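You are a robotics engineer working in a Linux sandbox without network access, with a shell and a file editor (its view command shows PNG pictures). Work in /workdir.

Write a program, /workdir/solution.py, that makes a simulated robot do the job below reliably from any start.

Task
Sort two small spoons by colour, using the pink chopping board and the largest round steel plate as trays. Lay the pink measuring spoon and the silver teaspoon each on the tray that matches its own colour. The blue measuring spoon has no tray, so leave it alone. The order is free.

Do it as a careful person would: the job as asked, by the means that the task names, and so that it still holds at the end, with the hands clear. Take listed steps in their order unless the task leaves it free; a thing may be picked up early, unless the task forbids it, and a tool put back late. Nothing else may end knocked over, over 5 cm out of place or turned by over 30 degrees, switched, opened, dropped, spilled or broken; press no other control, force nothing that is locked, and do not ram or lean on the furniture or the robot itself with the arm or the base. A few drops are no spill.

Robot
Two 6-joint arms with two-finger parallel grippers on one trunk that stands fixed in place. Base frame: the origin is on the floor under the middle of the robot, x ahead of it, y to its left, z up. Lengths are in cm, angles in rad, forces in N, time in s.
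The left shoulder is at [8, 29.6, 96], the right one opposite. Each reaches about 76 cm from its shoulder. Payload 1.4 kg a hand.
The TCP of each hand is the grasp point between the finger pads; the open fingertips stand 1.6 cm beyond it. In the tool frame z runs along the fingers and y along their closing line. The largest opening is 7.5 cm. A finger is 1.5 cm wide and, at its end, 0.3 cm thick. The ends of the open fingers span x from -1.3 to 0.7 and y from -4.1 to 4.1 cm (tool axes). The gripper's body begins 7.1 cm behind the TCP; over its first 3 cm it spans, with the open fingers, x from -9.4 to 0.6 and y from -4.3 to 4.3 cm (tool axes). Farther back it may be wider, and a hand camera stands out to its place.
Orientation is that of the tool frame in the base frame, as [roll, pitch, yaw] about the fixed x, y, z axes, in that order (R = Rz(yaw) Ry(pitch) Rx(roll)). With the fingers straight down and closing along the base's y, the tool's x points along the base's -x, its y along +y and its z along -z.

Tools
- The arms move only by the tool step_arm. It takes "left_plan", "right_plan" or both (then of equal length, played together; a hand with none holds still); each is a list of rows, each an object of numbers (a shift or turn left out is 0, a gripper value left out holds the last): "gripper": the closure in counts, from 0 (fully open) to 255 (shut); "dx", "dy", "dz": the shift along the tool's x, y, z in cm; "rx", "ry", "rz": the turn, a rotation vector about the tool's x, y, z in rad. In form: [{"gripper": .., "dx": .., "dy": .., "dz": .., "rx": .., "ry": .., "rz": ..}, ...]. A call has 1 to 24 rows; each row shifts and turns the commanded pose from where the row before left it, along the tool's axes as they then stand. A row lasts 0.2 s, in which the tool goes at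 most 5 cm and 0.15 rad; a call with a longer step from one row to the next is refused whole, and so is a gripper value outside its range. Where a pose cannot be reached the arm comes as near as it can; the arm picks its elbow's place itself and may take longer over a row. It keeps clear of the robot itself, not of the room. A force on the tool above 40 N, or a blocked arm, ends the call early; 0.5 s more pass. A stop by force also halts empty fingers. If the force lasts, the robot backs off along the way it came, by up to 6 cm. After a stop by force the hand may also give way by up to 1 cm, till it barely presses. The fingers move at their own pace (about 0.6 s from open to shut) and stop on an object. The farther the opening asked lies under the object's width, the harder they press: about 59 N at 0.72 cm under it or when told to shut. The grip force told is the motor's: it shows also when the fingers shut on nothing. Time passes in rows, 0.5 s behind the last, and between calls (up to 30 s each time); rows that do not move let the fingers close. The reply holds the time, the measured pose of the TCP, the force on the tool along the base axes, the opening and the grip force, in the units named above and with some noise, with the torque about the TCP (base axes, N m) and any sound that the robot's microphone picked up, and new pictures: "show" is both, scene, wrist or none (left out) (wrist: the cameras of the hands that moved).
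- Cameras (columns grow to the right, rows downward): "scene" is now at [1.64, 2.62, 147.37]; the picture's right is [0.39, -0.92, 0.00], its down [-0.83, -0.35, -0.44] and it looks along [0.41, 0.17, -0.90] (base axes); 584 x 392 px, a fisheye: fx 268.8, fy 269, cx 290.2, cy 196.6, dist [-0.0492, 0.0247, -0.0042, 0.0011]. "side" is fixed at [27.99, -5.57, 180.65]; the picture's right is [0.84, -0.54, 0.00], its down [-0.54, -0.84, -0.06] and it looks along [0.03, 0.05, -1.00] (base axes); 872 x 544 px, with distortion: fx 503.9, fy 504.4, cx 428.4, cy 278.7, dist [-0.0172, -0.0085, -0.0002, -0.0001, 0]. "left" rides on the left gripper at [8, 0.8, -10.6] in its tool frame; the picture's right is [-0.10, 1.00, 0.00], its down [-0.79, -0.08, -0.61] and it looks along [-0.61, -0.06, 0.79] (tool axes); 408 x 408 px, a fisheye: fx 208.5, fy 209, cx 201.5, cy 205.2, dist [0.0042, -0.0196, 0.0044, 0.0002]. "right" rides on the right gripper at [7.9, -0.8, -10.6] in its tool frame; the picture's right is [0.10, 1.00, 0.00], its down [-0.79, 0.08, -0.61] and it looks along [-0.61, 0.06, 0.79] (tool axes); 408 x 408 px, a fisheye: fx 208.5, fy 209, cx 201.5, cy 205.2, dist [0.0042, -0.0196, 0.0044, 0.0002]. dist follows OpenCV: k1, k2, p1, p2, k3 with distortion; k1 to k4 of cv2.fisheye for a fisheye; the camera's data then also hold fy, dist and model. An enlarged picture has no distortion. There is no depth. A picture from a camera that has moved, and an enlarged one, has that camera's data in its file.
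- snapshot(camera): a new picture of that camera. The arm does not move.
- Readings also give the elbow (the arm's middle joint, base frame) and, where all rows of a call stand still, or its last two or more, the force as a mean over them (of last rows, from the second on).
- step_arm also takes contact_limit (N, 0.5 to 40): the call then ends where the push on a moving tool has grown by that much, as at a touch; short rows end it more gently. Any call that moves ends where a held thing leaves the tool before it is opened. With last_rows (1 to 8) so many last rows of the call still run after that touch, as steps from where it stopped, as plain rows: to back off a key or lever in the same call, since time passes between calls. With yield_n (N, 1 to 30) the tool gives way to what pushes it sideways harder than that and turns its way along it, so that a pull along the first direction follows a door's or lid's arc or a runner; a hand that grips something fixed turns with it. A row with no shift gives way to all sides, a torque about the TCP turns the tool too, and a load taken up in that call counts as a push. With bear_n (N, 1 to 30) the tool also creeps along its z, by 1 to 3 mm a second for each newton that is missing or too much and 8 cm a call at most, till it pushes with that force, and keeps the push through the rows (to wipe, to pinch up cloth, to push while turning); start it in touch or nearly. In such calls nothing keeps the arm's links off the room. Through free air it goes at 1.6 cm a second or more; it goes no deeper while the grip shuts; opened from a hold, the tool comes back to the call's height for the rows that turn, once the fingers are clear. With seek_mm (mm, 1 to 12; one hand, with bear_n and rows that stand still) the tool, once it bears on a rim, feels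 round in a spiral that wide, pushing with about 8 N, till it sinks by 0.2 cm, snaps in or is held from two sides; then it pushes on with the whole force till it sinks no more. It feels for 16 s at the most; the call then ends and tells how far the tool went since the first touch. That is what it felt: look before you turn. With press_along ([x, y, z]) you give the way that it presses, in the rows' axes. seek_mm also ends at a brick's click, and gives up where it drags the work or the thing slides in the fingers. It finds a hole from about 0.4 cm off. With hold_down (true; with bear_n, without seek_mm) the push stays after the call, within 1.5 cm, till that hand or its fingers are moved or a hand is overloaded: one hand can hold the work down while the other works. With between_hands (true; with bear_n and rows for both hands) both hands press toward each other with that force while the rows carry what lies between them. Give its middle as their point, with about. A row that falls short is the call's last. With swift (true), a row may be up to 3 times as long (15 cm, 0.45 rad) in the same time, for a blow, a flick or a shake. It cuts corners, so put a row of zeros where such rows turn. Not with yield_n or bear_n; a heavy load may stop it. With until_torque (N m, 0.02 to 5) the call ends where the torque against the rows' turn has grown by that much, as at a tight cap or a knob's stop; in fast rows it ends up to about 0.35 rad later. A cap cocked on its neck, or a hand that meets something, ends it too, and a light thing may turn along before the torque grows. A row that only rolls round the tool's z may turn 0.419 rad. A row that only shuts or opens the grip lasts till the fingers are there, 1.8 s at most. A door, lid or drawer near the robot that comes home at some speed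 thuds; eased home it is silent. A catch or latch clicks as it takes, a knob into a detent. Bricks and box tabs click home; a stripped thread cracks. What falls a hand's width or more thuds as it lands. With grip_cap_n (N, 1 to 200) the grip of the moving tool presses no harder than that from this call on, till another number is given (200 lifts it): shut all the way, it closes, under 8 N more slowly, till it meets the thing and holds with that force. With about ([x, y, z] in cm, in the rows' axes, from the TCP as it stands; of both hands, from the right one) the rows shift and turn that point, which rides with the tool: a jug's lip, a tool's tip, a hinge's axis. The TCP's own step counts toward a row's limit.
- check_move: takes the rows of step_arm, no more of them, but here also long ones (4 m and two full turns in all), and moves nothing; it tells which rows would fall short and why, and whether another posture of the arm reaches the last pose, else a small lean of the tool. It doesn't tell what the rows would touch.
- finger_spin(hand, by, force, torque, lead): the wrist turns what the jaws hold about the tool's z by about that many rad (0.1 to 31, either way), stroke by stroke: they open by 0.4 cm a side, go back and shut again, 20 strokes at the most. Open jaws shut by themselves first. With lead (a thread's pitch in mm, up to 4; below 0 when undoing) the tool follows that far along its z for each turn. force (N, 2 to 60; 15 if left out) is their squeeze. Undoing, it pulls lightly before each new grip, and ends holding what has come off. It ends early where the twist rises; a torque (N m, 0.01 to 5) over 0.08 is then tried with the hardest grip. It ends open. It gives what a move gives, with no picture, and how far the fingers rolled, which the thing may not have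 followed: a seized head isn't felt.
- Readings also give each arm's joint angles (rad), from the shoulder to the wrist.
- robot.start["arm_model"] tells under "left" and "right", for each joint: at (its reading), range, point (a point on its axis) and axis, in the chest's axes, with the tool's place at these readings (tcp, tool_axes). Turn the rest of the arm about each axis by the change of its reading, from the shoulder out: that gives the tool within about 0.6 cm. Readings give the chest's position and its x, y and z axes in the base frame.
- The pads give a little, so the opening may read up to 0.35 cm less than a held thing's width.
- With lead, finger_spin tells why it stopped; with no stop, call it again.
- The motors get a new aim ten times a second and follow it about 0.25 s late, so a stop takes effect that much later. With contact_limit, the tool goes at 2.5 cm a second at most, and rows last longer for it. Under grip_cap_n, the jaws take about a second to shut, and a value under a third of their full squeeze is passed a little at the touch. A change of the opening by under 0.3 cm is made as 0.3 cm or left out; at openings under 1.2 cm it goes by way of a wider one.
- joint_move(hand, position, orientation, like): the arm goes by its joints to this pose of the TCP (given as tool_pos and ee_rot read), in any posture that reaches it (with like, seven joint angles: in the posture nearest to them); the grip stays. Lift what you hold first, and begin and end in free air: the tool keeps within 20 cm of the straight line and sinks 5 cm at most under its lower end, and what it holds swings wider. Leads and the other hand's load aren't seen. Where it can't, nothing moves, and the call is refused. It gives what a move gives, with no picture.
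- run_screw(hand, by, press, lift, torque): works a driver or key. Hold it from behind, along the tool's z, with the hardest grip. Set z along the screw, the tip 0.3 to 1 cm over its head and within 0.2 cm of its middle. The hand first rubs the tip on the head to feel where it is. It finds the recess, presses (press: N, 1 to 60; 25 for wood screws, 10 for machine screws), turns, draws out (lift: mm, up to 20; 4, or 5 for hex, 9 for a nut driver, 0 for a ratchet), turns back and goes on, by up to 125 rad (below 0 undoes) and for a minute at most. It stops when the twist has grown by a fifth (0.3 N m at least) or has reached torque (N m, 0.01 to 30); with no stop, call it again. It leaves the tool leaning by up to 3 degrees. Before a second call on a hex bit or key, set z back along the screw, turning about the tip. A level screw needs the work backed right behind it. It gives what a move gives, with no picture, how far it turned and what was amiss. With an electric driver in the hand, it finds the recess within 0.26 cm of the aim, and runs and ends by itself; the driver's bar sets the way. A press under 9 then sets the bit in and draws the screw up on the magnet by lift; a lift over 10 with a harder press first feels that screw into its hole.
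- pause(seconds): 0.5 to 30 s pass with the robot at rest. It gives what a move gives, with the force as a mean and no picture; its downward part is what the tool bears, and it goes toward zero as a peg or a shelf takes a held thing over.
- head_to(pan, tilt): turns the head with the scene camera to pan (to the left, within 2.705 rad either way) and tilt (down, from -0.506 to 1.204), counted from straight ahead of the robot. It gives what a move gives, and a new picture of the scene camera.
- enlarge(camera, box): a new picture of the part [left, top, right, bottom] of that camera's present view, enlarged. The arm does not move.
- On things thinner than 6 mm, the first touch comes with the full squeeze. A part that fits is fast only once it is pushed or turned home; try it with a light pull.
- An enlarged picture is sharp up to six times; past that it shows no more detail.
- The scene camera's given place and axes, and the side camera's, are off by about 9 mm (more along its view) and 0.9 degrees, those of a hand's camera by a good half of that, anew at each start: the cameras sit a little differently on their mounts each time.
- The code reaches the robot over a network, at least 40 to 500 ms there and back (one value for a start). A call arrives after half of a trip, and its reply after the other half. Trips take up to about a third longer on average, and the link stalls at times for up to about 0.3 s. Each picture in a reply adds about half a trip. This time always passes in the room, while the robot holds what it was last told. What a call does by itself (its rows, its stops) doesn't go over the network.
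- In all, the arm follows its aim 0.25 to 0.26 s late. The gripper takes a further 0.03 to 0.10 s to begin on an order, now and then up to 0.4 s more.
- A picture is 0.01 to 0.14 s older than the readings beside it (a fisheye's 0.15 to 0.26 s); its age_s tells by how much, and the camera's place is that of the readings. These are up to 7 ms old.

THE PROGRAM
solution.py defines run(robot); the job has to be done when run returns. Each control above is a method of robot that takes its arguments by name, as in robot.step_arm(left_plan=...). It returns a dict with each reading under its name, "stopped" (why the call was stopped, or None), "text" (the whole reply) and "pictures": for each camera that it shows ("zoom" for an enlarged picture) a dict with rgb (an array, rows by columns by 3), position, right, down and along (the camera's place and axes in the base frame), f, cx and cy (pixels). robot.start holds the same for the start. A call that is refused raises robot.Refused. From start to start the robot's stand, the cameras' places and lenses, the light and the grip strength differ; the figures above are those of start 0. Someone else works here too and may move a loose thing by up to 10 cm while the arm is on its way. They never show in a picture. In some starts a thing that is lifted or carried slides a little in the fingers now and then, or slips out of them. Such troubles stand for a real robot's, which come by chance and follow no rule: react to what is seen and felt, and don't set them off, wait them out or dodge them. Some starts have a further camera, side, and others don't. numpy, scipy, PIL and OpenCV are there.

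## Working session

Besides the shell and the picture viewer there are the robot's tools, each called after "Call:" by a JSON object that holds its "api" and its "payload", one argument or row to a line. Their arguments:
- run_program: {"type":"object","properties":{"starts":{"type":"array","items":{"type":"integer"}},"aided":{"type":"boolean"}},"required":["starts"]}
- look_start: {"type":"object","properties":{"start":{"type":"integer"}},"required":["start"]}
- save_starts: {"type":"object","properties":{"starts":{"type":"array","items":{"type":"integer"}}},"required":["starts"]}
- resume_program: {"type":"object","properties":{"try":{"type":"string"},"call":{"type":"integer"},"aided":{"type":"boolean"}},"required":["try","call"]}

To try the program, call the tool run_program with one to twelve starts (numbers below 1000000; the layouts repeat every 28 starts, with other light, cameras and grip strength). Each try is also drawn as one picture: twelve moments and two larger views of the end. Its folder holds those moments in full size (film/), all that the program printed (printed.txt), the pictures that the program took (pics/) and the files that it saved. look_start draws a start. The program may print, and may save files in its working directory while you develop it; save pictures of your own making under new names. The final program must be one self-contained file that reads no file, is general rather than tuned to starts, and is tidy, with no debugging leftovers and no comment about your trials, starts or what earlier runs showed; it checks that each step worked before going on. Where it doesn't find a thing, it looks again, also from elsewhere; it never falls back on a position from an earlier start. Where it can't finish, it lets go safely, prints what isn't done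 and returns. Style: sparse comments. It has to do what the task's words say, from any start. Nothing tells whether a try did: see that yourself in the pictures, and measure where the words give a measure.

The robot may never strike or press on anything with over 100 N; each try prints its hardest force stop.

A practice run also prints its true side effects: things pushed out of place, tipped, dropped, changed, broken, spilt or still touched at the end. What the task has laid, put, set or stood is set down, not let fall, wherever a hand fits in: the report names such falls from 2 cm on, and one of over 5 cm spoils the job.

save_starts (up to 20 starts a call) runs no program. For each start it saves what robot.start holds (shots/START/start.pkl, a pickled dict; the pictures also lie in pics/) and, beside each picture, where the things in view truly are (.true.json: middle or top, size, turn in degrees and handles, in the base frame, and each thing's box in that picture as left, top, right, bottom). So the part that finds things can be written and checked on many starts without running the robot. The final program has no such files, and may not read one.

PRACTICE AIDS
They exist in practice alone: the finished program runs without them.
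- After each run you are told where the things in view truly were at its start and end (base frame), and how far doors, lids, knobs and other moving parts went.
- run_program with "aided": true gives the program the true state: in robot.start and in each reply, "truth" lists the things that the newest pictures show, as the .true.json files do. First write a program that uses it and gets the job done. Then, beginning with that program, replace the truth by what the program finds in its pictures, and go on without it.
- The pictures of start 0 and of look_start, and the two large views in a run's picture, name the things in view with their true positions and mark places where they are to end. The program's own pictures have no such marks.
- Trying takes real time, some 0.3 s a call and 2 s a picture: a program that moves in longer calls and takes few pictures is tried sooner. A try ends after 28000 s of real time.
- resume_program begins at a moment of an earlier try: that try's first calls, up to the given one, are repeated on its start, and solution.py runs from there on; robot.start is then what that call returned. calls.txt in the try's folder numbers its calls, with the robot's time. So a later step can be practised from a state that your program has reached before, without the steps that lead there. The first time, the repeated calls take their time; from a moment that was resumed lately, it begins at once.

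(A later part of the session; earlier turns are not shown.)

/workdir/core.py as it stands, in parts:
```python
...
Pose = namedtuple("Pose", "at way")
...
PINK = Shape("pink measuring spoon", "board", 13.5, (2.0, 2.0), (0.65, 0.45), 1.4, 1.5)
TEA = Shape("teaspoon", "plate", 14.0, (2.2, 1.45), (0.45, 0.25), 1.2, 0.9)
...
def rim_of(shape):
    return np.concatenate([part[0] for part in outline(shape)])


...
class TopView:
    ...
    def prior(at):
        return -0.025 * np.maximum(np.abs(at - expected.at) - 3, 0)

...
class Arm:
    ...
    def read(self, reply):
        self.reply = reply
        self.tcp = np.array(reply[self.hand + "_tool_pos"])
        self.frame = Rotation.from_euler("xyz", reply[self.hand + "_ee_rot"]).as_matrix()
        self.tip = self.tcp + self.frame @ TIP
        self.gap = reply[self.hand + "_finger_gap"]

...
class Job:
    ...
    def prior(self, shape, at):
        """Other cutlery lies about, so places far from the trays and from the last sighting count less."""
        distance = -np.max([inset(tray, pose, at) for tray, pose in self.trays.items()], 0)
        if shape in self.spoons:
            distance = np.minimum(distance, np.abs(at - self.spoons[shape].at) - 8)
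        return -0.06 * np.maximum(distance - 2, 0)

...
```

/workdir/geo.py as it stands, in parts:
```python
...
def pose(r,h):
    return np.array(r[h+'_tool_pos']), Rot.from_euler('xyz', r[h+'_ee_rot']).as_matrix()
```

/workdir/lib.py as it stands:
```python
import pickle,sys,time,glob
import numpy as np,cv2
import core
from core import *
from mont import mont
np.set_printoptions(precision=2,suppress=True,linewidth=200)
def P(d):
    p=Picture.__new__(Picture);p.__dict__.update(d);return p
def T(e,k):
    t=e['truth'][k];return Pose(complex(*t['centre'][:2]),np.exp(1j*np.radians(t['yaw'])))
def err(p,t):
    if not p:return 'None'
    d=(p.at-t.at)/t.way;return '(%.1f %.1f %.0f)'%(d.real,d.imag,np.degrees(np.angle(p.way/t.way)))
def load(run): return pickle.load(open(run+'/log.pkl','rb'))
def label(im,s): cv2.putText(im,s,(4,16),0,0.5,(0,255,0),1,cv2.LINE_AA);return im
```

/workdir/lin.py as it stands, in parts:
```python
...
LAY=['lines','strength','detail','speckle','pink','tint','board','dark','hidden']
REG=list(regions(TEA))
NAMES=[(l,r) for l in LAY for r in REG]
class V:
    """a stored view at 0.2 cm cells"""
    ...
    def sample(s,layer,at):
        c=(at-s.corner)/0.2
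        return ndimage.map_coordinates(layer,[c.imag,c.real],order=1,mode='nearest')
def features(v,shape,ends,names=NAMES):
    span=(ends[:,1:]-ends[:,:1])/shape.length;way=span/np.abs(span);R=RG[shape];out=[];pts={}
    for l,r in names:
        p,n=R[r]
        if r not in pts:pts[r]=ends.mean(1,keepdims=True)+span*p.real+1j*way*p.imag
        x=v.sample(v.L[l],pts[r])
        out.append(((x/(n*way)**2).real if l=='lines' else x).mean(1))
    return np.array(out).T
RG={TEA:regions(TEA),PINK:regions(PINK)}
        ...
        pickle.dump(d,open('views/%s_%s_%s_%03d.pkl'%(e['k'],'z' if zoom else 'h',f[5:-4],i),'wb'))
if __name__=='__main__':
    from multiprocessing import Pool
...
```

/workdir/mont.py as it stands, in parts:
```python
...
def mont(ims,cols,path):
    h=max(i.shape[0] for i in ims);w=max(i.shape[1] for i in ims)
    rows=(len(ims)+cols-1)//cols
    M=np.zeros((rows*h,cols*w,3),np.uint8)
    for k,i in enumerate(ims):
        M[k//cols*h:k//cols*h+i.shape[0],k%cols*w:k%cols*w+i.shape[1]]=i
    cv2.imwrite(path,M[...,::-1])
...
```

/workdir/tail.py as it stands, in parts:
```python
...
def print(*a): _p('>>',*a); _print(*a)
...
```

```bash
cd /workdir && cat > trn.py <<'E'
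from lin import *
from scipy.optimize import minimize
from multiprocessing import Pool
def combined(v,W):
    out={}
    for (l,r),w in W.items():
        if abs(w)<1e-3:continue
        a=out.setdefault(r,[0,0])
        if l=='lines':a[1]=w
        else:a[0]=a[0]+w*v.L[l]
    return out
def score(v,shape,C,ends):
    span=(ends[:,1:]-ends[:,:1])/shape.length;way=span/np.abs(span);tot=0
    for r,(lay,w) in C.items():
        p,n=RG[shape][r];at=ends.mean(1,keepdims=True)+span*p.real+1j*way*p.imag
        if not np.isscalar(lay):tot=tot+v.sample(lay,at).mean(1)
        if w:tot=tot+w*(v.sample(v.L['lines'],at)/(n*way)**2).real.mean(1)
    return tot
GRID=(np.arange(-1,2)+1j*np.arange(-1,2)[:,None]).ravel()
MOVES=np.stack(np.meshgrid(GRID,GRID),-1).reshape(-1,2)
def stretch_cost(v,shape,o):
    s=np.abs(o[:,1]-o[:,0])/shape.length
    return 8*np.maximum(np.abs(s-(1.0 if v.zoom else 1.07))-(0.07 if v.zoom else 0.16),0)
def refine(v,shape,C,pose):
    ends=pose.at+pose.way*shape.length*np.array([-.5,.5])
    for step in (0.8,0.5,0.5,0.25,0.25,0.12):
        o=ends+step*MOVES*pose.way;s=score(v,shape,C,o)-stretch_cost(v,shape,o)
        ends=o[np.argmax(s)]
    return ends,s.max()
def coarse(v,shape,C,ways,reach):
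    N=len(v.rgb);c=N//2;h=int(reach/0.4);n=2*h+1;pad=60
    sm=lambda x:np.pad(ndimage.gaussian_filter(x,0.7),pad,mode='edge')
    CC={r:(None if np.isscalar(l) else sm(l),w) for r,(l,w) in C.items()};LL=sm(v.L['lines'])
    def add(lay,cells,wt=None):
        t=0
        for j,q in enumerate(cells):
            r0=pad+c-2*h+int(q.imag);c0=pad+c-2*h+int(q.real);x=lay[r0:r0+2*n:2,c0:c0+2*n:2]
            t=t+(x if wt is None else x*wt[j])
        return t/len(cells)
    S=[]
    for way in ways:
        tot=0;al=(LL/(1j*way)**2).real.astype(np.float32)
        for r,(lay,w) in CC.items():
            p,nn=RG[shape][r];cells=np.round(p*way/0.2)
            if r in('lip','around'):
                if lay is not None:tot=tot+add(lay,cells)
                if w:tot=tot+w*add(LL,cells,(1/(nn*way)**2).astype(np.complex64)).real
            else: tot=tot+add((0 if lay is None else lay)+np.float32(w)*al,cells)
        S.append(tot)
    st=0.4*np.arange(-h,h+1);places=v.corner+0.2*c*(1+1j)+st+1j*st[:,None]
    return np.array(S),places
def is_true(v,at,way,slack=1.0):
    d=(at-v.true.at)/v.true.way
    return (np.abs(d.real)<slack*(2.5 if v.zoom else 3))&(np.abs(d.imag)<slack*2.3)&(np.abs(way-v.true.way)<slack*0.2)
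WAYS=np.exp(2j*np.pi*np.arange(60)/60)
def prior_at(v,at): return v.sample(v.prior.astype(np.float32),np.array([at]))[0] if v.zoom else 0
def mine(a):
    f,W=a;v=V(pickle.load(open(f,'rb')));shape=PINK if v.k=='pink' else TEA;C=combined(v,W)
    S,places=coarse(v,shape,C,WAYS,28 if v.zoom else 11)
    if v.zoom:S=S+3*v.sample(v.prior.astype(np.float32),places)
    tr=is_true(v,places[None],WAYS[:,None,None]);out=[]
    def peaks(S,k):
        b=S.max(0);w=S.argmax(0);r,c=np.nonzero((b==ndimage.maximum_filter(b,5))&(b>-9));o=np.argsort(-b[r,c])[:k]
        return [Pose(places[r[j],c[j]],WAYS[w[r[j],c[j]]]) for j in o]
    cand=peaks(np.where(tr,S,-9),2)+peaks(np.where(tr,-9,S),6)
    if not v.zoom:cand+=peaks(np.where(tr|(np.abs(WAYS-v.true.way)>0.3)[:,None,None],-9,S),4)
    for p in cand:
        ends,s=refine(v,shape,C,p);at=ends.mean();way=(ends[1]-ends[0])/abs(ends[1]-ends[0])
        d=(at-v.true.at)/v.true.way
        kind='pos' if is_true(v,at,way) else 'near' if is_true(v,at,way,1.35) else 'on' if abs(d.imag)<2.5 and abs(d.real)<9 and abs((way/v.true.way).imag)<0.3 else 'neg'
        out.append(dict(kind=kind,s=s,ends=ends,x=features(v,shape,ends[None])[0],prior=prior_at(v,at),d=d,ang=np.degrees(np.angle(way/v.true.way)),len=abs(ends[1]-ends[0])/shape.length))
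    return dict(file=f,zoom=v.zoom,t=v.t,h=v.h,tilt=v.tilt,old=v.old,C=out)
def run(files,W):
    with Pool(2) as pool:return pool.map(mine,[(f,W) for f in files],4)
def fit(rounds,names,l1=0.002,w0=None):
    idx=[NAMES.index(n) for n in names];X=[];y=[];c=[]
    for r in rounds[-1]:
        pos=[q for q in r['C'] if q['kind']=='pos']
        if pos:X.append(max(pos,key=lambda q:q['s'])['x'][idx]);y.append(1);c.append(0)
    G=[]
    for R in rounds:
        for r in R:
            for q in r['C']:
                if q['kind'] in('neg','on'):X.append(q['x'][idx]);y.append(-1);c.append(3*q['prior'])
    X=np.array(X,float);y=np.array(y);c=np.array(c);wt=np.where(y>0,1/(y>0).sum(),3/(y<0).sum())
    def f(p):
        w,b=p[:-1],p[-1];m=np.maximum(np.where(y>0,1-(X@w+b),X@w+b+c),0)
        loss=np.where(m<0.5,m*m,m-0.25);g=np.where(m<0.5,2*m,1)*wt*-y
        a=np.sqrt(w*w+1e-4)
        return (loss*wt).sum()+l1*(a.sum()+0.3*(w*w).sum()),np.r_[X.T@g+l1*(w/a+0.6*w),g.sum()]
    p=minimize(f,np.zeros(len(idx)+1),jac=True,method='L-BFGS-B',options=dict(maxiter=2000)).x
    return {n:w for n,w in zip(names,p) if abs(w)>0.02},p[-1]
def report(R,b,show=0.25):
    G={}
    for r in R:
        best=lambda kinds,f=lambda q:True:max([q for q in r['C'] if q['kind'] in kinds and f(q)],key=lambda q:q['s']+3*q['prior'],default=dict(s=-9,prior=0,d=0,ang=0,len=0))
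        P_,N,O,Tk=best(('pos','near')),best(('neg',)),best(('on',)),best(('neg',),lambda q:abs(q['ang'])<18)
        s=[q['s']+b+3*q['prior'] for q in (P_,N,O,Tk)]
        G.setdefault('zoom' if r['zoom'] else 'high' if r['h']>5 else 'low',[]).append(s)
        if show is not None and (s[0]<max(s[1:3])+show or s[0]<0.45):print(r['file'][6:-4],'t%.0f h%.0f tilt%d'%(r['t'],r['h'],r['tilt']),'pos %.2f'%s[0],np.round(P_['d'],1),'neg %.2f'%s[1],np.round(N['d']),round(N['ang']),'on %.2f'%s[2],np.round(O['d']),round(O['ang']))
    for g,v in sorted(G.items()):
        v=np.array(v);print(g,len(v),'pos',np.percentile(v[:,0],[0,2,5,10,50]),'neg',np.percentile(v[:,1],[50,90,98,100]),'trackneg',np.percentile(v[:,3],[50,90,98,100]),'lost',(v[:,0]<v[:,1]).sum(),'slid',(v[:,0]<v[:,2]).sum())
def show(W,b):
    print('%9s'%'',*['%7s'%r for r in REG])
    for l in LAY:print('%9s'%l,*['%7.2f'%W[(l,r)] if (l,r) in W else '      .' for r in REG])
    print('bias %.2f'%b)
if __name__=='__main__':
    k=sys.argv[1];files=sorted(glob.glob('views/%s_*'%k))
    W={('lines','sides'):1,('lines','beside'):-.6,('lines','behind'):-.4,('speckle','bowl'):1,('speckle','around'):-.6,('pink','core'):-1,('pink','bowl'):-1,('board','core'):-.5} if k=='tea' else {('pink','core'):1,('pink','beside'):-1,('pink','behind'):-.4,('pink','bowl'):1,('pink','around'):-1,('lines','sides'):.5,('lines','lip'):.5}
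    rounds=[];b=0
    for it in range(3):
        t0=time.time();rounds.append(run(files,W));report(rounds[-1],b,None)
        W,b=fit(rounds,NAMES);show(W,b);print(time.time()-t0,flush=True)
        pickle.dump((rounds,W,b),open('trn_%s.pkl'%k,'wb'))
E
timeout 570 python3 trn.py tea
```

```text
high 160 pos [0.98 1.27 1.34 1.37 1.62] neg [1.12 1.43 1.64 1.7 ] trackneg [0.51 0.92 1.12 1.37] lost 7 slid 1
low 316 pos [0.44 0.89 1.13 1.25 1.49] neg [1.04 1.27 1.43 1.61] trackneg [0.7  1.08 1.26 1.39] lost 12 slid 7
zoom 181 pos [-9.    1.1   1.32  1.41  1.64] neg [1.9  1.99 2.05 2.16] trackneg [1.75 1.96 2.   2.16] lost 166 slid 1
             core   sides  beside    tail  behind    bowl     lip  around
    lines       .    1.51   -0.07    0.07   -0.50    0.85       .    0.35
 strength   -0.07       .   -0.17   -0.14       .       .       .       .
   detail       .    0.07   -1.08       .   -0.19    0.12    0.43       .
  speckle    0.67    0.51   -0.42    0.22   -0.15    0.52       .       .
     pink       .       .       .       .    0.20       .       .       .
     tint       .       .       .       .    0.02       .       .       .
    board   -0.08       .    0.44       .       .   -1.05       .   -0.05
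     dark       .       .       .       .   -0.19   -0.24       .       .
   hidden       .       .   -0.08   -0.05   -0.54    0.30    0.05    0.46
bias -1.39
40.70761585235596
high 160 pos [0.54 0.93 0.99 1.08 1.7 ] neg [0.45 0.9  1.1  1.26] trackneg [0.14 0.72 1.1  1.26] lost 0 slid 0
low 316 pos [0.44 0.75 1.02 1.1  1.71] neg [0.37 0.76 1.   1.24] trackneg [0.15 0.62 0.91 1.12] lost 2 slid 1
zoom 181 pos [0.49 0.62 0.76 1.04 1.47] neg [0.73 0.85 1.01 1.26] trackneg [-0.11  0.64  0.74  0.95] lost 6 slid 3
             core   sides  beside    tail  behind    bowl     lip  around
    lines    0.04    1.25   -0.42   -0.10   -0.12    0.63    0.69    0.53
 strength   -0.08       .   -0.15   -0.03   -0.02       .       .   -0.02
   detail       .       .   -0.67    0.03   -0.05       .    0.34   -0.14
  speckle       .       .   -0.12    0.47   -0.17    0.42    0.32   -0.30
     pink   -0.36       .       .       .    0.09   -0.16       .       .
     tint   -0.50       .       .       .    0.20   -0.03       .       .
    board   -0.32       .    0.26       .    0.04   -0.92       .    0.07
     dark       .       .       .   -0.06   -0.06   -0.06       .       .
   hidden       .       .       .       .   -0.12    0.09    0.22    0.41
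bias -1.45
68.39006876945496
high 160 pos [0.59 0.66 0.82 0.95 1.5 ] neg [0.09 0.29 0.45 0.5 ] trackneg [-0.18  0.14  0.31  0.45] lost 0 slid 0
low 316 pos [0.32 0.53 0.76 0.93 1.46] neg [0.11 0.34 0.52 0.76] trackneg [-0.15  0.16  0.39  0.76] lost 1 slid 0
zoom 181 pos [0.25 0.63 0.87 0.96 1.36] neg [0.42 0.59 0.62 0.68] trackneg [0.26 0.51 0.6  0.63] lost 1 slid 0
             core   sides  beside    tail  behind    bowl     lip  around
    lines    0.09    1.20   -0.13   -0.39   -0.13    0.62    0.97    0.26
 strength   -0.11       .   -0.25       .       .       .       .   -0.04
   detail       .       .   -0.70    0.40   -0.02       .       .   -0.17
  speckle    0.03    0.14       .    0.19   -0.37    0.37    0.48   -0.39
     pink   -0.32   -0.08       .       .    0.25   -0.18       .       .
     tint   -0.51   -0.11       .       .    0.06   -0.05       .       .
    board   -0.29       .    0.30       .       .   -0.97       .    0.15
     dark       .       .       .   -0.02   -0.09       .       .       .
   hidden       .       .       .       .   -0.21       .    0.30    0.37
bias -1.50
68.10136651992798
```

```bash
cd /workdir && timeout 570 python3 trn.py pink
```

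```text
high 90 pos [-9.    0.11  1.88  2.12  2.51] neg [1.21 1.32 1.36 1.44] trackneg [-9.    0.54  0.85  1.3 ] lost 3 slid 0
low 190 pos [0.1  0.11 1.1  1.92 2.42] neg [1.14 1.24 1.3  1.34] trackneg [-9.    0.56  1.05  1.19] lost 7 slid 2
zoom 161 pos [-9.    1.84  2.09  2.24  2.69] neg [1.35 1.47 1.62 1.78] trackneg [-9.   -9.    0.55  0.72] lost 1 slid 1
             core   sides  beside    tail  behind    bowl     lip  around
    lines       .    0.53       .       .       .   -0.15    0.15    0.25
 strength   -0.07       .       .   -0.08   -0.09       .    0.31       .
   detail   -0.25       .       .       .   -0.06       .    0.13       .
  speckle   -0.03       .       .    0.07       .       .   -0.22       .
     pink       .   -0.21   -0.77       .   -0.40    0.29       .   -0.19
     tint    0.84       .   -0.78       .   -0.06       .       .   -0.18
    board   -0.05   -0.09       .   -0.06   -0.03   -0.04       .    0.11
     dark    0.19       .       .       .   -0.11    0.13    0.36       .
   hidden   -0.20   -0.15   -0.14       .   -0.30       .    0.09    0.59
bias -0.53
30.91838526725769
high 90 pos [-0.03  0.13  0.77  0.88  1.14] neg [0.24 0.34 0.4  0.45] trackneg [0.12 0.25 0.29 0.35] lost 4 slid 0
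low 190 pos [-0.6   0.25  0.44  0.77  1.21] neg [0.3  0.39 0.44 0.48] trackneg [0.2  0.3  0.38 0.44] lost 6 slid 3
zoom 161 pos [-0.08  0.76  0.93  0.98  1.13] neg [0.26 0.34 0.39 0.4 ] trackneg [-9.53  0.16  0.24  0.28] lost 2 slid 0
             core   sides  beside    tail  behind    bowl     lip  around
    lines       .    0.52       .   -0.03       .   -0.28    0.24    0.08
 strength       .       .       .   -0.15   -0.13       .    0.25       .
   detail   -0.24       .       .       .       .       .    0.03       .
  speckle   -0.05       .       .    0.21       .       .   -0.04       .
     pink       .   -0.12   -0.38       .   -0.38    0.25       .   -0.03
     tint    0.80       .   -0.71       .   -0.29    0.04       .   -0.15
    board       .       .       .       .   -0.04    0.02       .       .
     dark       .       .       .       .   -0.09    0.02    0.32       .
   hidden   -0.08   -0.16       .       .   -0.11   -0.14       .    0.49
bias -0.56
48.58149433135986
high 90 pos [-0.11  0.01  0.78  0.92  1.19] neg [0.15 0.24 0.3  0.37] trackneg [-0.07  0.08  0.14  0.37] lost 4 slid 1
low 190 pos [-0.22  0.13  0.24  0.78  1.24] neg [0.16 0.27 0.34 0.37] trackneg [-0.04  0.08  0.15  0.21] lost 9 slid 3
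zoom 161 pos [-9.56  0.73  0.92  1.01  1.19] neg [0.11 0.17 0.27 0.35] trackneg [-9.56 -0.14  0.11  0.13] lost 2 slid 1
             core   sides  beside    tail  behind    bowl     lip  around
    lines       .    0.73   -0.06   -0.26       .   -0.34    0.32       .
 strength   -0.04       .   -0.05   -0.06   -0.12    0.04    0.11       .
   detail   -0.27       .   -0.04       .   -0.03    0.02    0.06   -0.03
  speckle       .       .       .    0.11       .       .       .   -0.03
     pink    0.02   -0.22   -0.38       .   -0.38    0.16       .       .
     tint    0.81       .   -0.72       .   -0.28    0.13       .   -0.06
    board       .   -0.03       .       .       .       .       .       .
     dark       .       .    0.02   -0.03   -0.03    0.02    0.39       .
   hidden   -0.09   -0.27       .       .   -0.07   -0.04       .    0.43
bias -0.61
50.62819242477417
```

```bash
cd /workdir && cat > trn2.py <<'E'
from trn import *
k=sys.argv[1];rounds,W,b=pickle.load(open('trn_%s.pkl'%k,'rb'));files=sorted(glob.glob('views/%s_*'%k))
names=[(l,r) for part in sys.argv[2].split() for l,rs in [part.split(':')] for r in rs.split(',')]
for it in range(int(sys.argv[3])):
    W,b=fit(rounds[1:],names,0.001);show(W,b)
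    rounds.append(run(files,W));report(rounds[-1],b,0.2 if it==int(sys.argv[3])-1 else None)
    pickle.dump((rounds,W,b),open('trn_%s.pkl'%k,'wb'))
E
timeout 570 python3 trn2.py tea "lines:sides,behind,bowl,lip detail:beside speckle:tail,behind,bowl,lip,around tint:core,bowl board:core,beside,bowl hidden:around" 2
```

```text
             core   sides  beside    tail  behind    bowl     lip  around
    lines       .    1.63       .       .   -0.26    0.47    1.26       .
 strength       .       .       .       .       .       .       .       .
   detail       .       .   -1.43       .       .       .       .       .
  speckle       .       .       .    0.70   -0.61    0.41    0.63   -0.71
     pink       .       .       .       .       .       .       .       .
     tint   -1.19       .       .       .       .   -0.44       .       .
    board   -0.55       .    0.53       .       .   -1.10       .       .
     dark       .       .       .       .       .       .       .       .
   hidden       .       .       .       .       .       .       .    0.69
bias -1.85
high 160 pos [0.23 0.45 0.72 0.89 1.71] neg [-0.16  0.12  0.39  0.75] trackneg [-0.54 -0.06  0.12  0.29] lost 0 slid 0
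low 316 pos [0.2  0.37 0.63 0.9  1.71] neg [-0.05  0.25  0.48  0.67] trackneg [-0.37  0.03  0.23  0.67] lost 1 slid 0
zoom 181 pos [0.06 0.47 0.77 0.86 1.5 ] neg [0.13 0.29 0.39 0.55] trackneg [-0.11  0.19  0.26  0.45] lost 0 slid 0
             core   sides  beside    tail  behind    bowl     lip  around
    lines       .    1.69       .       .   -0.24    0.45    1.23       .
 strength       .       .       .       .       .       .       .       .
   detail       .       .   -1.52       .       .       .       .       .
  speckle       .       .       .    0.74   -0.68    0.39    0.73   -0.80
     pink       .       .       .       .       .       .       .       .
     tint   -1.20       .       .       .       .   -0.52       .       .
    board   -0.60       .    0.51       .       .   -0.99       .       .
     dark       .       .       .       .       .       .       .       .
   hidden       .       .       .       .       .       .       .    0.72
bias -1.91
tea_h_009_start11_003 t27 h4 tilt13 pos 0.18 (0.5+0j) neg 0.17 (13-3j) 3 on -10.91 0 0
tea_h_010_start11_003 t25 h4 tilt13 pos 0.19 (-1.6-0j) neg 0.35 (13+3j) -2 on -10.91 0 0
tea_h_010_start12_008 t68 h3 tilt18 pos 0.36 (-2.5-0.2j) neg -0.26 (11-2j) 67 on -1.09 (6+2j) 11
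tea_h_010_start12_010 t72 h3 tilt18 pos 0.51 (-3.4+0.3j) neg 0.37 (12-7j) -19 on -0.88 (7-0j) 7
tea_h_011_start23_025 t266 h7 tilt18 pos 0.45 (-0.2+0.7j) neg -0.32 (10-5j) -38 on -0.38 (-0+1j) 180
tea_h_011_start25_018 t208 h8 tilt13 pos 0.36 (1.1-0.5j) neg -0.06 (-8-2j) -126 on -10.91 0 0
tea_h_012_start14_010 t87 h2 tilt6 pos 0.26 (-0.3-0.3j) neg -0.61 (-3-7j) -109 on 0.03 (-1-0j) 174
tea_h_012_start14_011 t101 h-1 tilt6 pos 0.38 (-0.5-0.2j) neg -0.39 (-2-7j) -59 on -0.21 (-1-0j) 179
tea_h_012_start14_019 t210 h8 tilt3 pos 0.42 (0.3-0.2j) neg -0.35 (-3+4j) -44 on -10.91 0 0
tea_h_012_start28_009 t124 h8 tilt2 pos 0.34 (0.6+0.4j) neg -0.18 (1+3j) -66 on -10.91 0 0
tea_h_012_start29_010 t102 h2 tilt2 pos 0.47 (-0.9-0.6j) neg 0.40 (-1-6j) 54 on 0.03 (-2-0j) 175
tea_h_012_start29_012 t124 h0 tilt2 pos 0.32 (-1.2-0.5j) neg 0.18 (-1-6j) 54 on 0.02 (-1-1j) 179
tea_h_012_start30_016 t224 h3 tilt13 pos 0.28 (1.7-0.3j) neg 0.09 (-9-7j) 136 on -0.05 (4-0j) -7
tea_h_012_start31_014 t179 h8 tilt10 pos 0.20 (1.5-0.1j) neg -0.16 (-3+11j) 154 on -0.34 (-2-0j) 176
tea_h_012_start31_016 t196 h0 tilt10 pos 0.35 (-2.5+0.1j) neg 0.24 (3-4j) 55 on -0.43 (9+1j) 2
tea_z_011_start21_018 t194 h21 tilt5 pos 0.35 (-0.4+0.7j) neg -0.09 (9-19j) -118 on -10.91 0 0
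tea_z_011_start21_023 t234 h21 tilt13 pos 0.17 (0.2+1.4j) neg -0.16 (-4-23j) 180 on -0.29 (-0+2j) 178
tea_z_011_start23_010 t112 h22 tilt13 pos -0.02 (-0.1+0.7j) neg -0.02 (-5-23j) -15 on -10.91 0 0
tea_z_011_start24_020 t187 h22 tilt5 pos 0.42 (0.9+1.1j) neg -0.12 (17-14j) 85 on -10.91 0 0
high 160 pos [0.2  0.43 0.7  0.89 1.72] neg [-0.21  0.09  0.36  0.74] trackneg [-0.65 -0.15  0.11  0.26] lost 0 slid 0
low 316 pos [0.18 0.37 0.62 0.9  1.72] neg [-0.08  0.23  0.46  0.66] trackneg [-0.43 -0.01  0.2   0.66] lost 1 slid 0
zoom 181 pos [-0.02  0.44  0.72  0.85  1.5 ] neg [0.09 0.25 0.37 0.49] trackneg [-0.13  0.16  0.25  0.44] lost 1 slid 0
```

```bash
cd /workdir && cat > trn3.py <<'E'
from trn import *
k=sys.argv[1];rounds,W,b=pickle.load(open('trn_%s.pkl'%k,'rb'));ims=[];shape=PINK if k=='pink' else TEA
def best(r,kinds):return max([q for q in r['C'] if q['kind'] in kinds],key=lambda q:q['s']+3*q['prior'],default=None)
def sc(q):return q['s']+3*q['prior']+b if q else -9
R=rounds[-1]
sel=sorted(R,key=lambda r:sc(best(r,('pos','near'))))[:int(sys.argv[2])]+sorted(R,key=lambda r:-sc(best(r,('neg',))))[:int(sys.argv[3])]
for r in sel:
    v=V(pickle.load(open(r['file'],'rb')));im=cv2.resize(v.rgb,None,fx=2,fy=2,interpolation=cv2.INTER_CUBIC)
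    P_,N=best(r,('pos','near')),best(r,('neg',))
    for q,col in((P_,(0,255,0)),(N,(0,0,255))):
        if q:
            e=q['ends'];sp=(e[1]-e[0])/shape.length;p=rim_of(shape)
            for x in (e.mean()+sp*p.real+1j*sp/abs(sp)*p.imag*1.4-v.corner)/0.1:cv2.circle(im,(int(x.real),int(x.imag)),1 if v.zoom else 0,col,-1)
    ims.append(label(cv2.resize(im,(400,400)),'%s t%.0f %.2f/%.2f'%(r['file'][12:-4],r['t'],sc(P_),sc(N))))
mont(ims,5,'v/b.png')
E
python3 trn3.py tea 14 6; cp v/b.png v/c.png; python3 trn3.py pink 18 2
```

```text
(no output)
```

View /workdir/v/c.png

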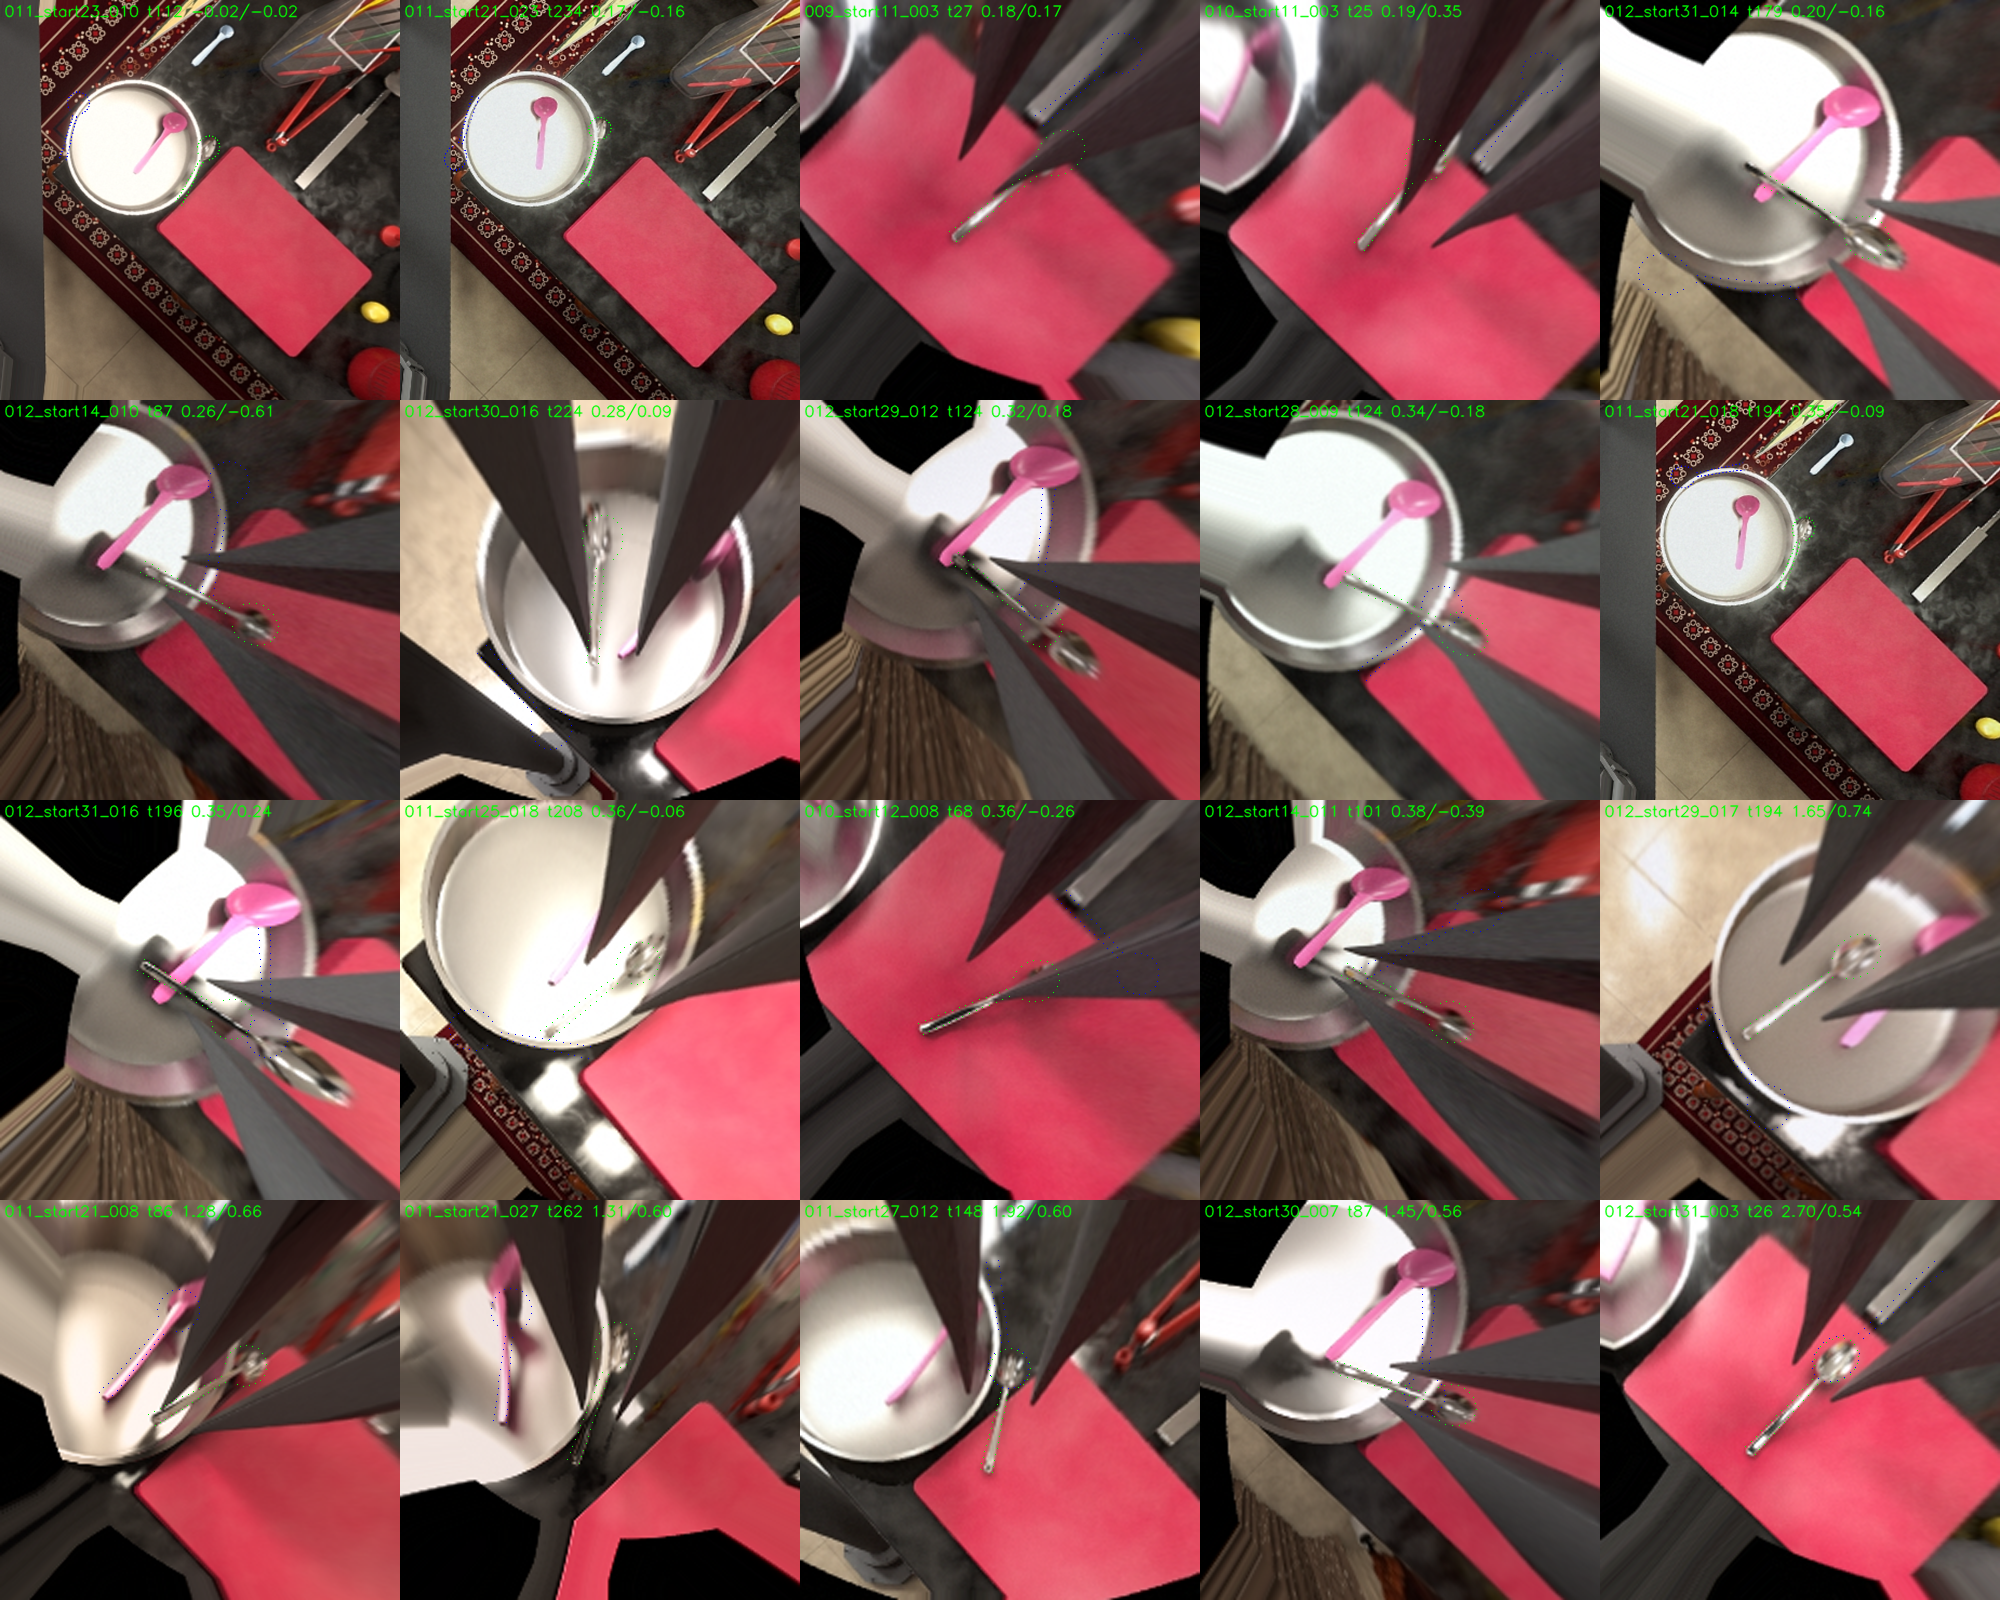

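View /workdir/v/b.png

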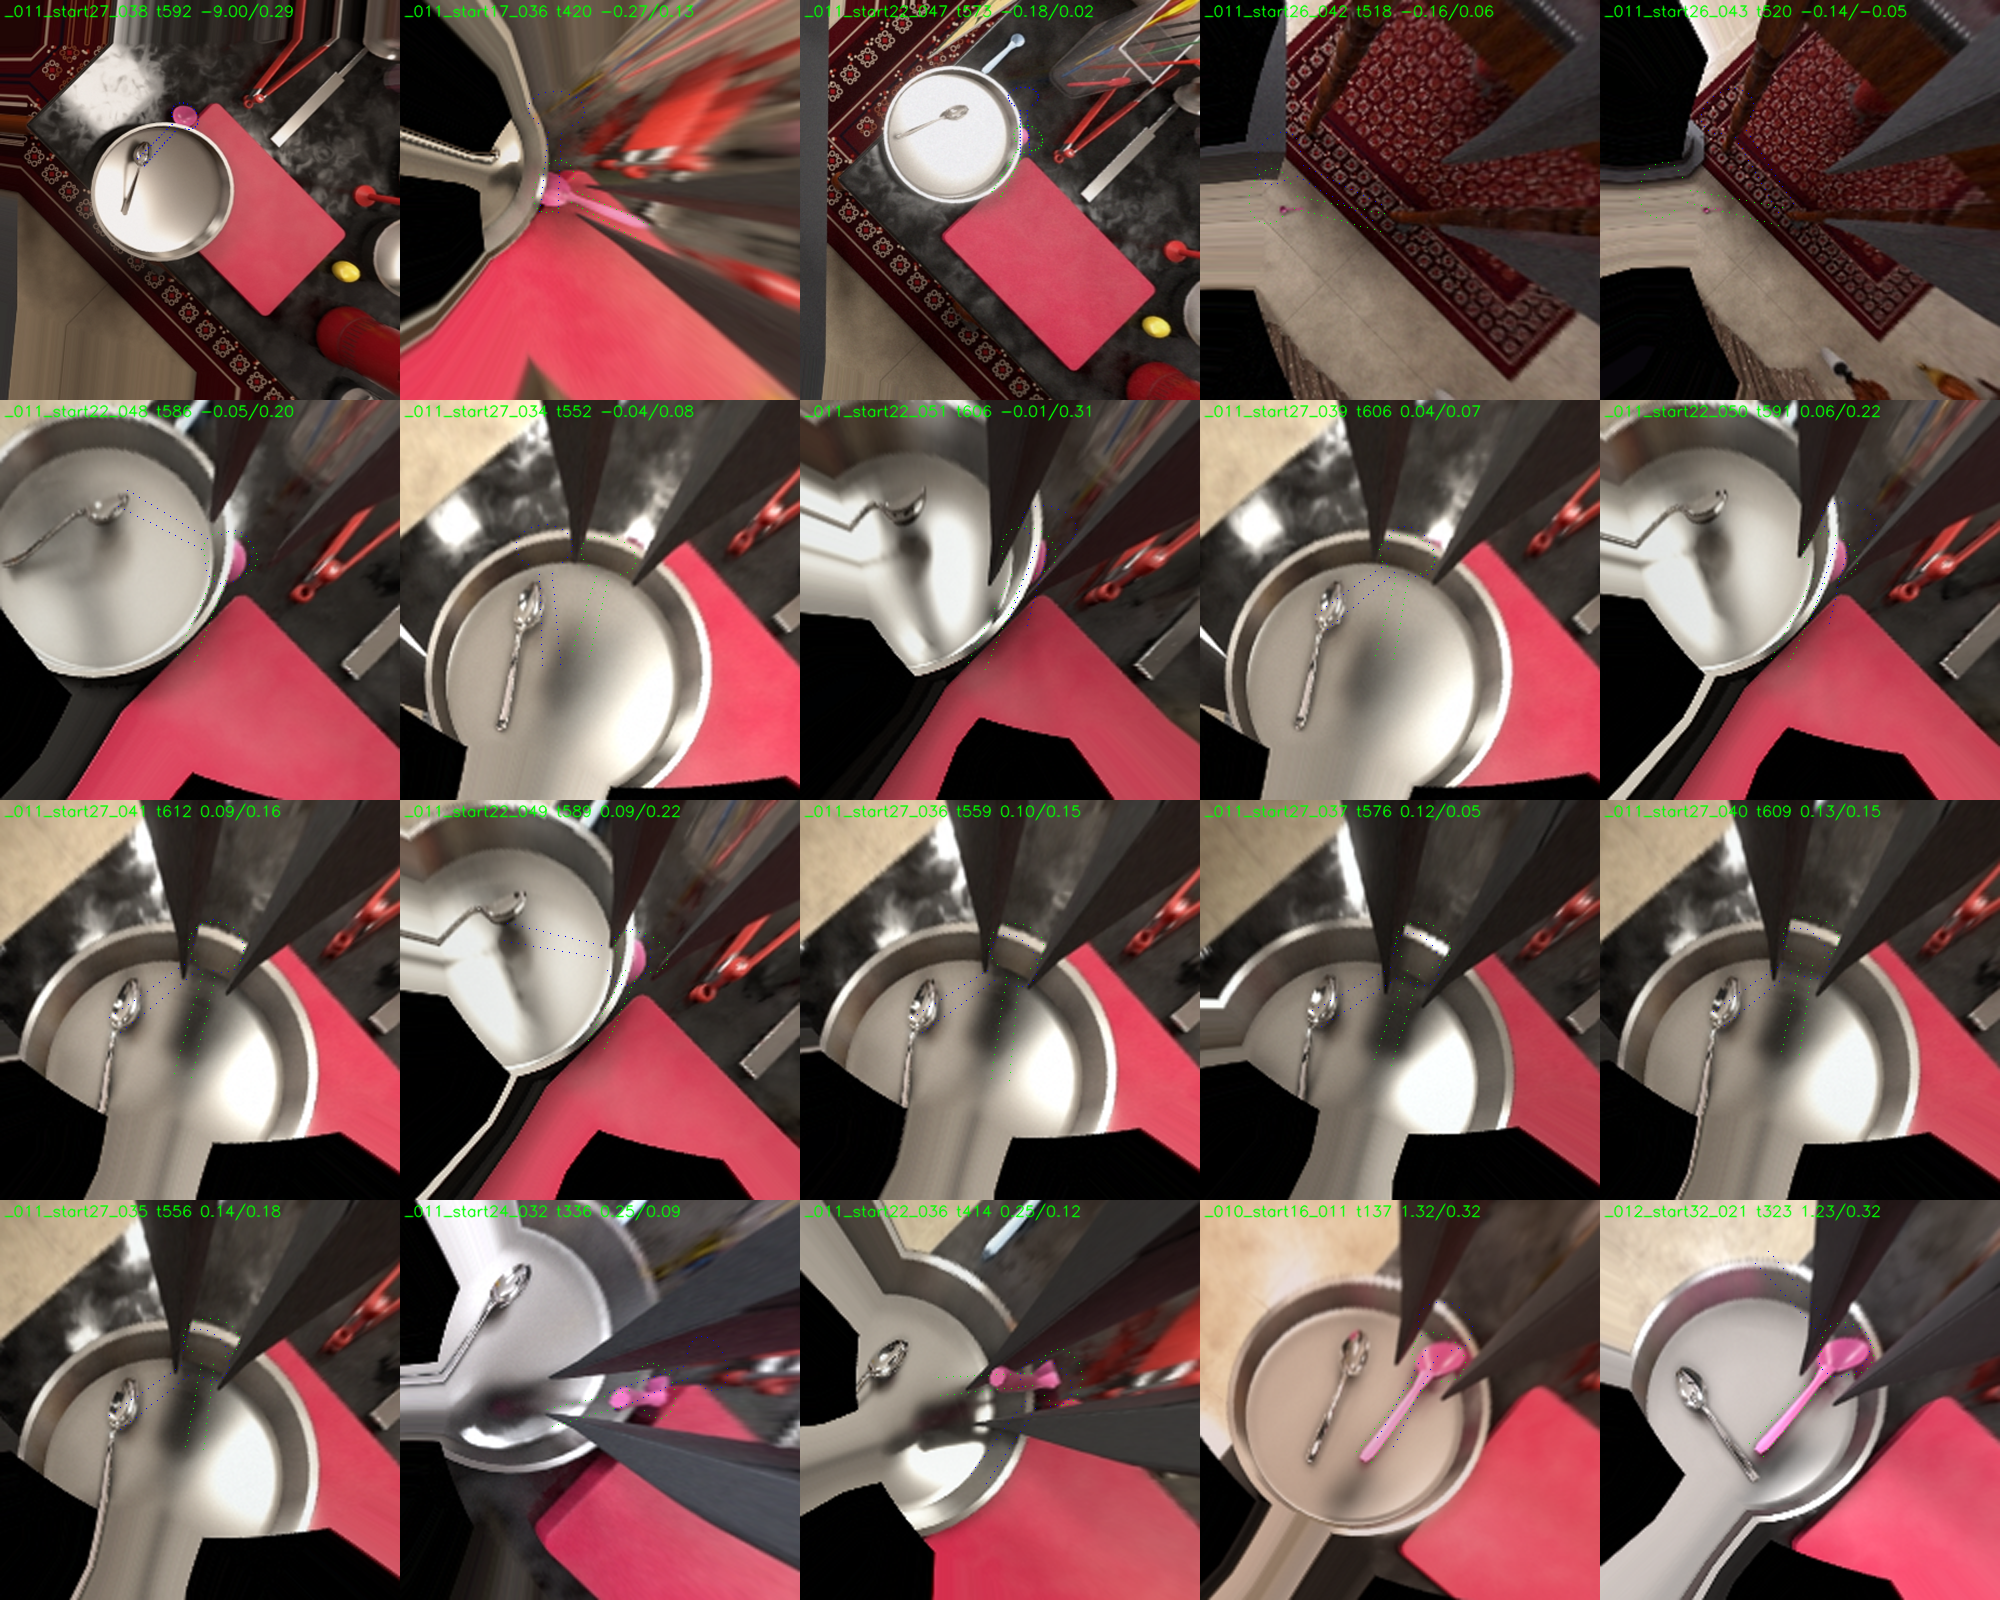

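```bash
cd /workdir && python3 - <<'E'
s=open('trn.py').read()
s=s.replace("        if pos:X.append","        if pos and r['file'] not in HIDDEN:X.append")
s=s.replace("def fit(","HIDDEN=set(open('hidden.txt').read().split())\ndef fit(")
s=s.replace("    for r in R:\n        best=lambda","    for r in R:\n        if r['file'] in HIDDEN:continue\n        best=lambda")
open('trn.py','w').write(s)
import pickle
rounds,W,b=pickle.load(open('trn_pink.pkl','rb'))
H=[r['file'] for r in rounds[-1] if max([q['s']+b for q in r['C'] if q['kind'] in('pos','near')],default=-9)<0.27]
H+=['views/tea_z_011_start23_010.pkl','views/tea_z_011_start21_023.pkl']
open('hidden.txt','w').write('\n'.join(H));print(len(H))
E
timeout 570 python3 trn2.py pink "lines:sides,lip,bowl,behind tint:core,beside,behind,bowl,around hidden:around detail:beside" 2
```

```text
21
             core   sides  beside    tail  behind    bowl     lip  around
    lines       .    0.49       .       .       .   -0.15    0.45       .
 strength       .       .       .       .       .       .       .       .
   detail       .       .   -0.02       .       .       .       .       .
  speckle       .       .       .       .       .       .       .       .
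     pink       .       .       .       .       .       .       .       .
     tint    1.29       .   -1.78       .   -0.52    0.98       .       .
    board       .       .       .       .       .       .       .       .
     dark       .       .       .       .       .       .       .       .
   hidden       .       .       .       .       .       .       .    0.55
bias -1.46
high 86 pos [0.9  0.98 1.19 1.26 1.5 ] neg [-0.01  0.09  0.15  0.16] trackneg [-10.46  -0.71  -0.67  -0.2 ] lost 0 slid 0
low 178 pos [0.27 0.67 0.82 1.19 1.55] neg [0.04 0.14 0.19 0.22] trackneg [-10.46  -0.63  -0.44  -0.08] lost 0 slid 2
zoom 158 pos [0.82 1.06 1.16 1.3  1.5 ] neg [-0.07  0.02  0.17  0.25] trackneg [-10.46 -10.46 -10.46  -0.94] lost 0 slid 0
             core   sides  beside    tail  behind    bowl     lip  around
    lines       .    0.38       .       .       .   -0.36    0.70       .
 strength       .       .       .       .       .       .       .       .
   detail       .       .       .       .       .       .       .       .
  speckle       .       .       .       .       .       .       .       .
     pink       .       .       .       .       .       .       .       .
     tint    1.36       .   -0.90       .   -0.18    1.16       .   -0.54
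    board       .       .       .       .       .       .       .       .
     dark       .       .       .       .       .       .       .       .
   hidden       .       .       .       .       .       .       .    0.65
bias -1.79
pink_h_011_start24_036 t383 h-0 tilt8 pos 0.48 (-1.7-0.1j) neg -0.48 (-2-4j) 67 on 0.47 (-4+0j) -4
pink_h_011_start25_034 t427 h1 tilt20 pos 0.45 (3.7-0.6j) neg -0.03 (11-4j) 132 on 0.47 (4-1j) 1
pink_h_011_start26_037 t454 h-0 tilt24 pos 0.37 (-2-0.1j) neg -0.24 (-0+4j) -69 on 0.43 (-1-0j) 171
high 86 pos [0.89 0.97 1.06 1.16 1.43] neg [-0.09  0.03  0.1   0.11] trackneg [-1.1  -0.95 -0.83 -0.61] lost 0 slid 0
low 178 pos [0.37 0.63 0.74 1.08 1.42] neg [-0.03  0.1   0.15  0.19] trackneg [-1.13 -0.89 -0.58 -0.04] lost 0 slid 2
zoom 158 pos [0.86 1.07 1.22 1.3  1.5 ] neg [-0.11 -0.03  0.1   0.21] trackneg [-10.79 -10.79  -1.79  -1.55] lost 0 slid 0
```

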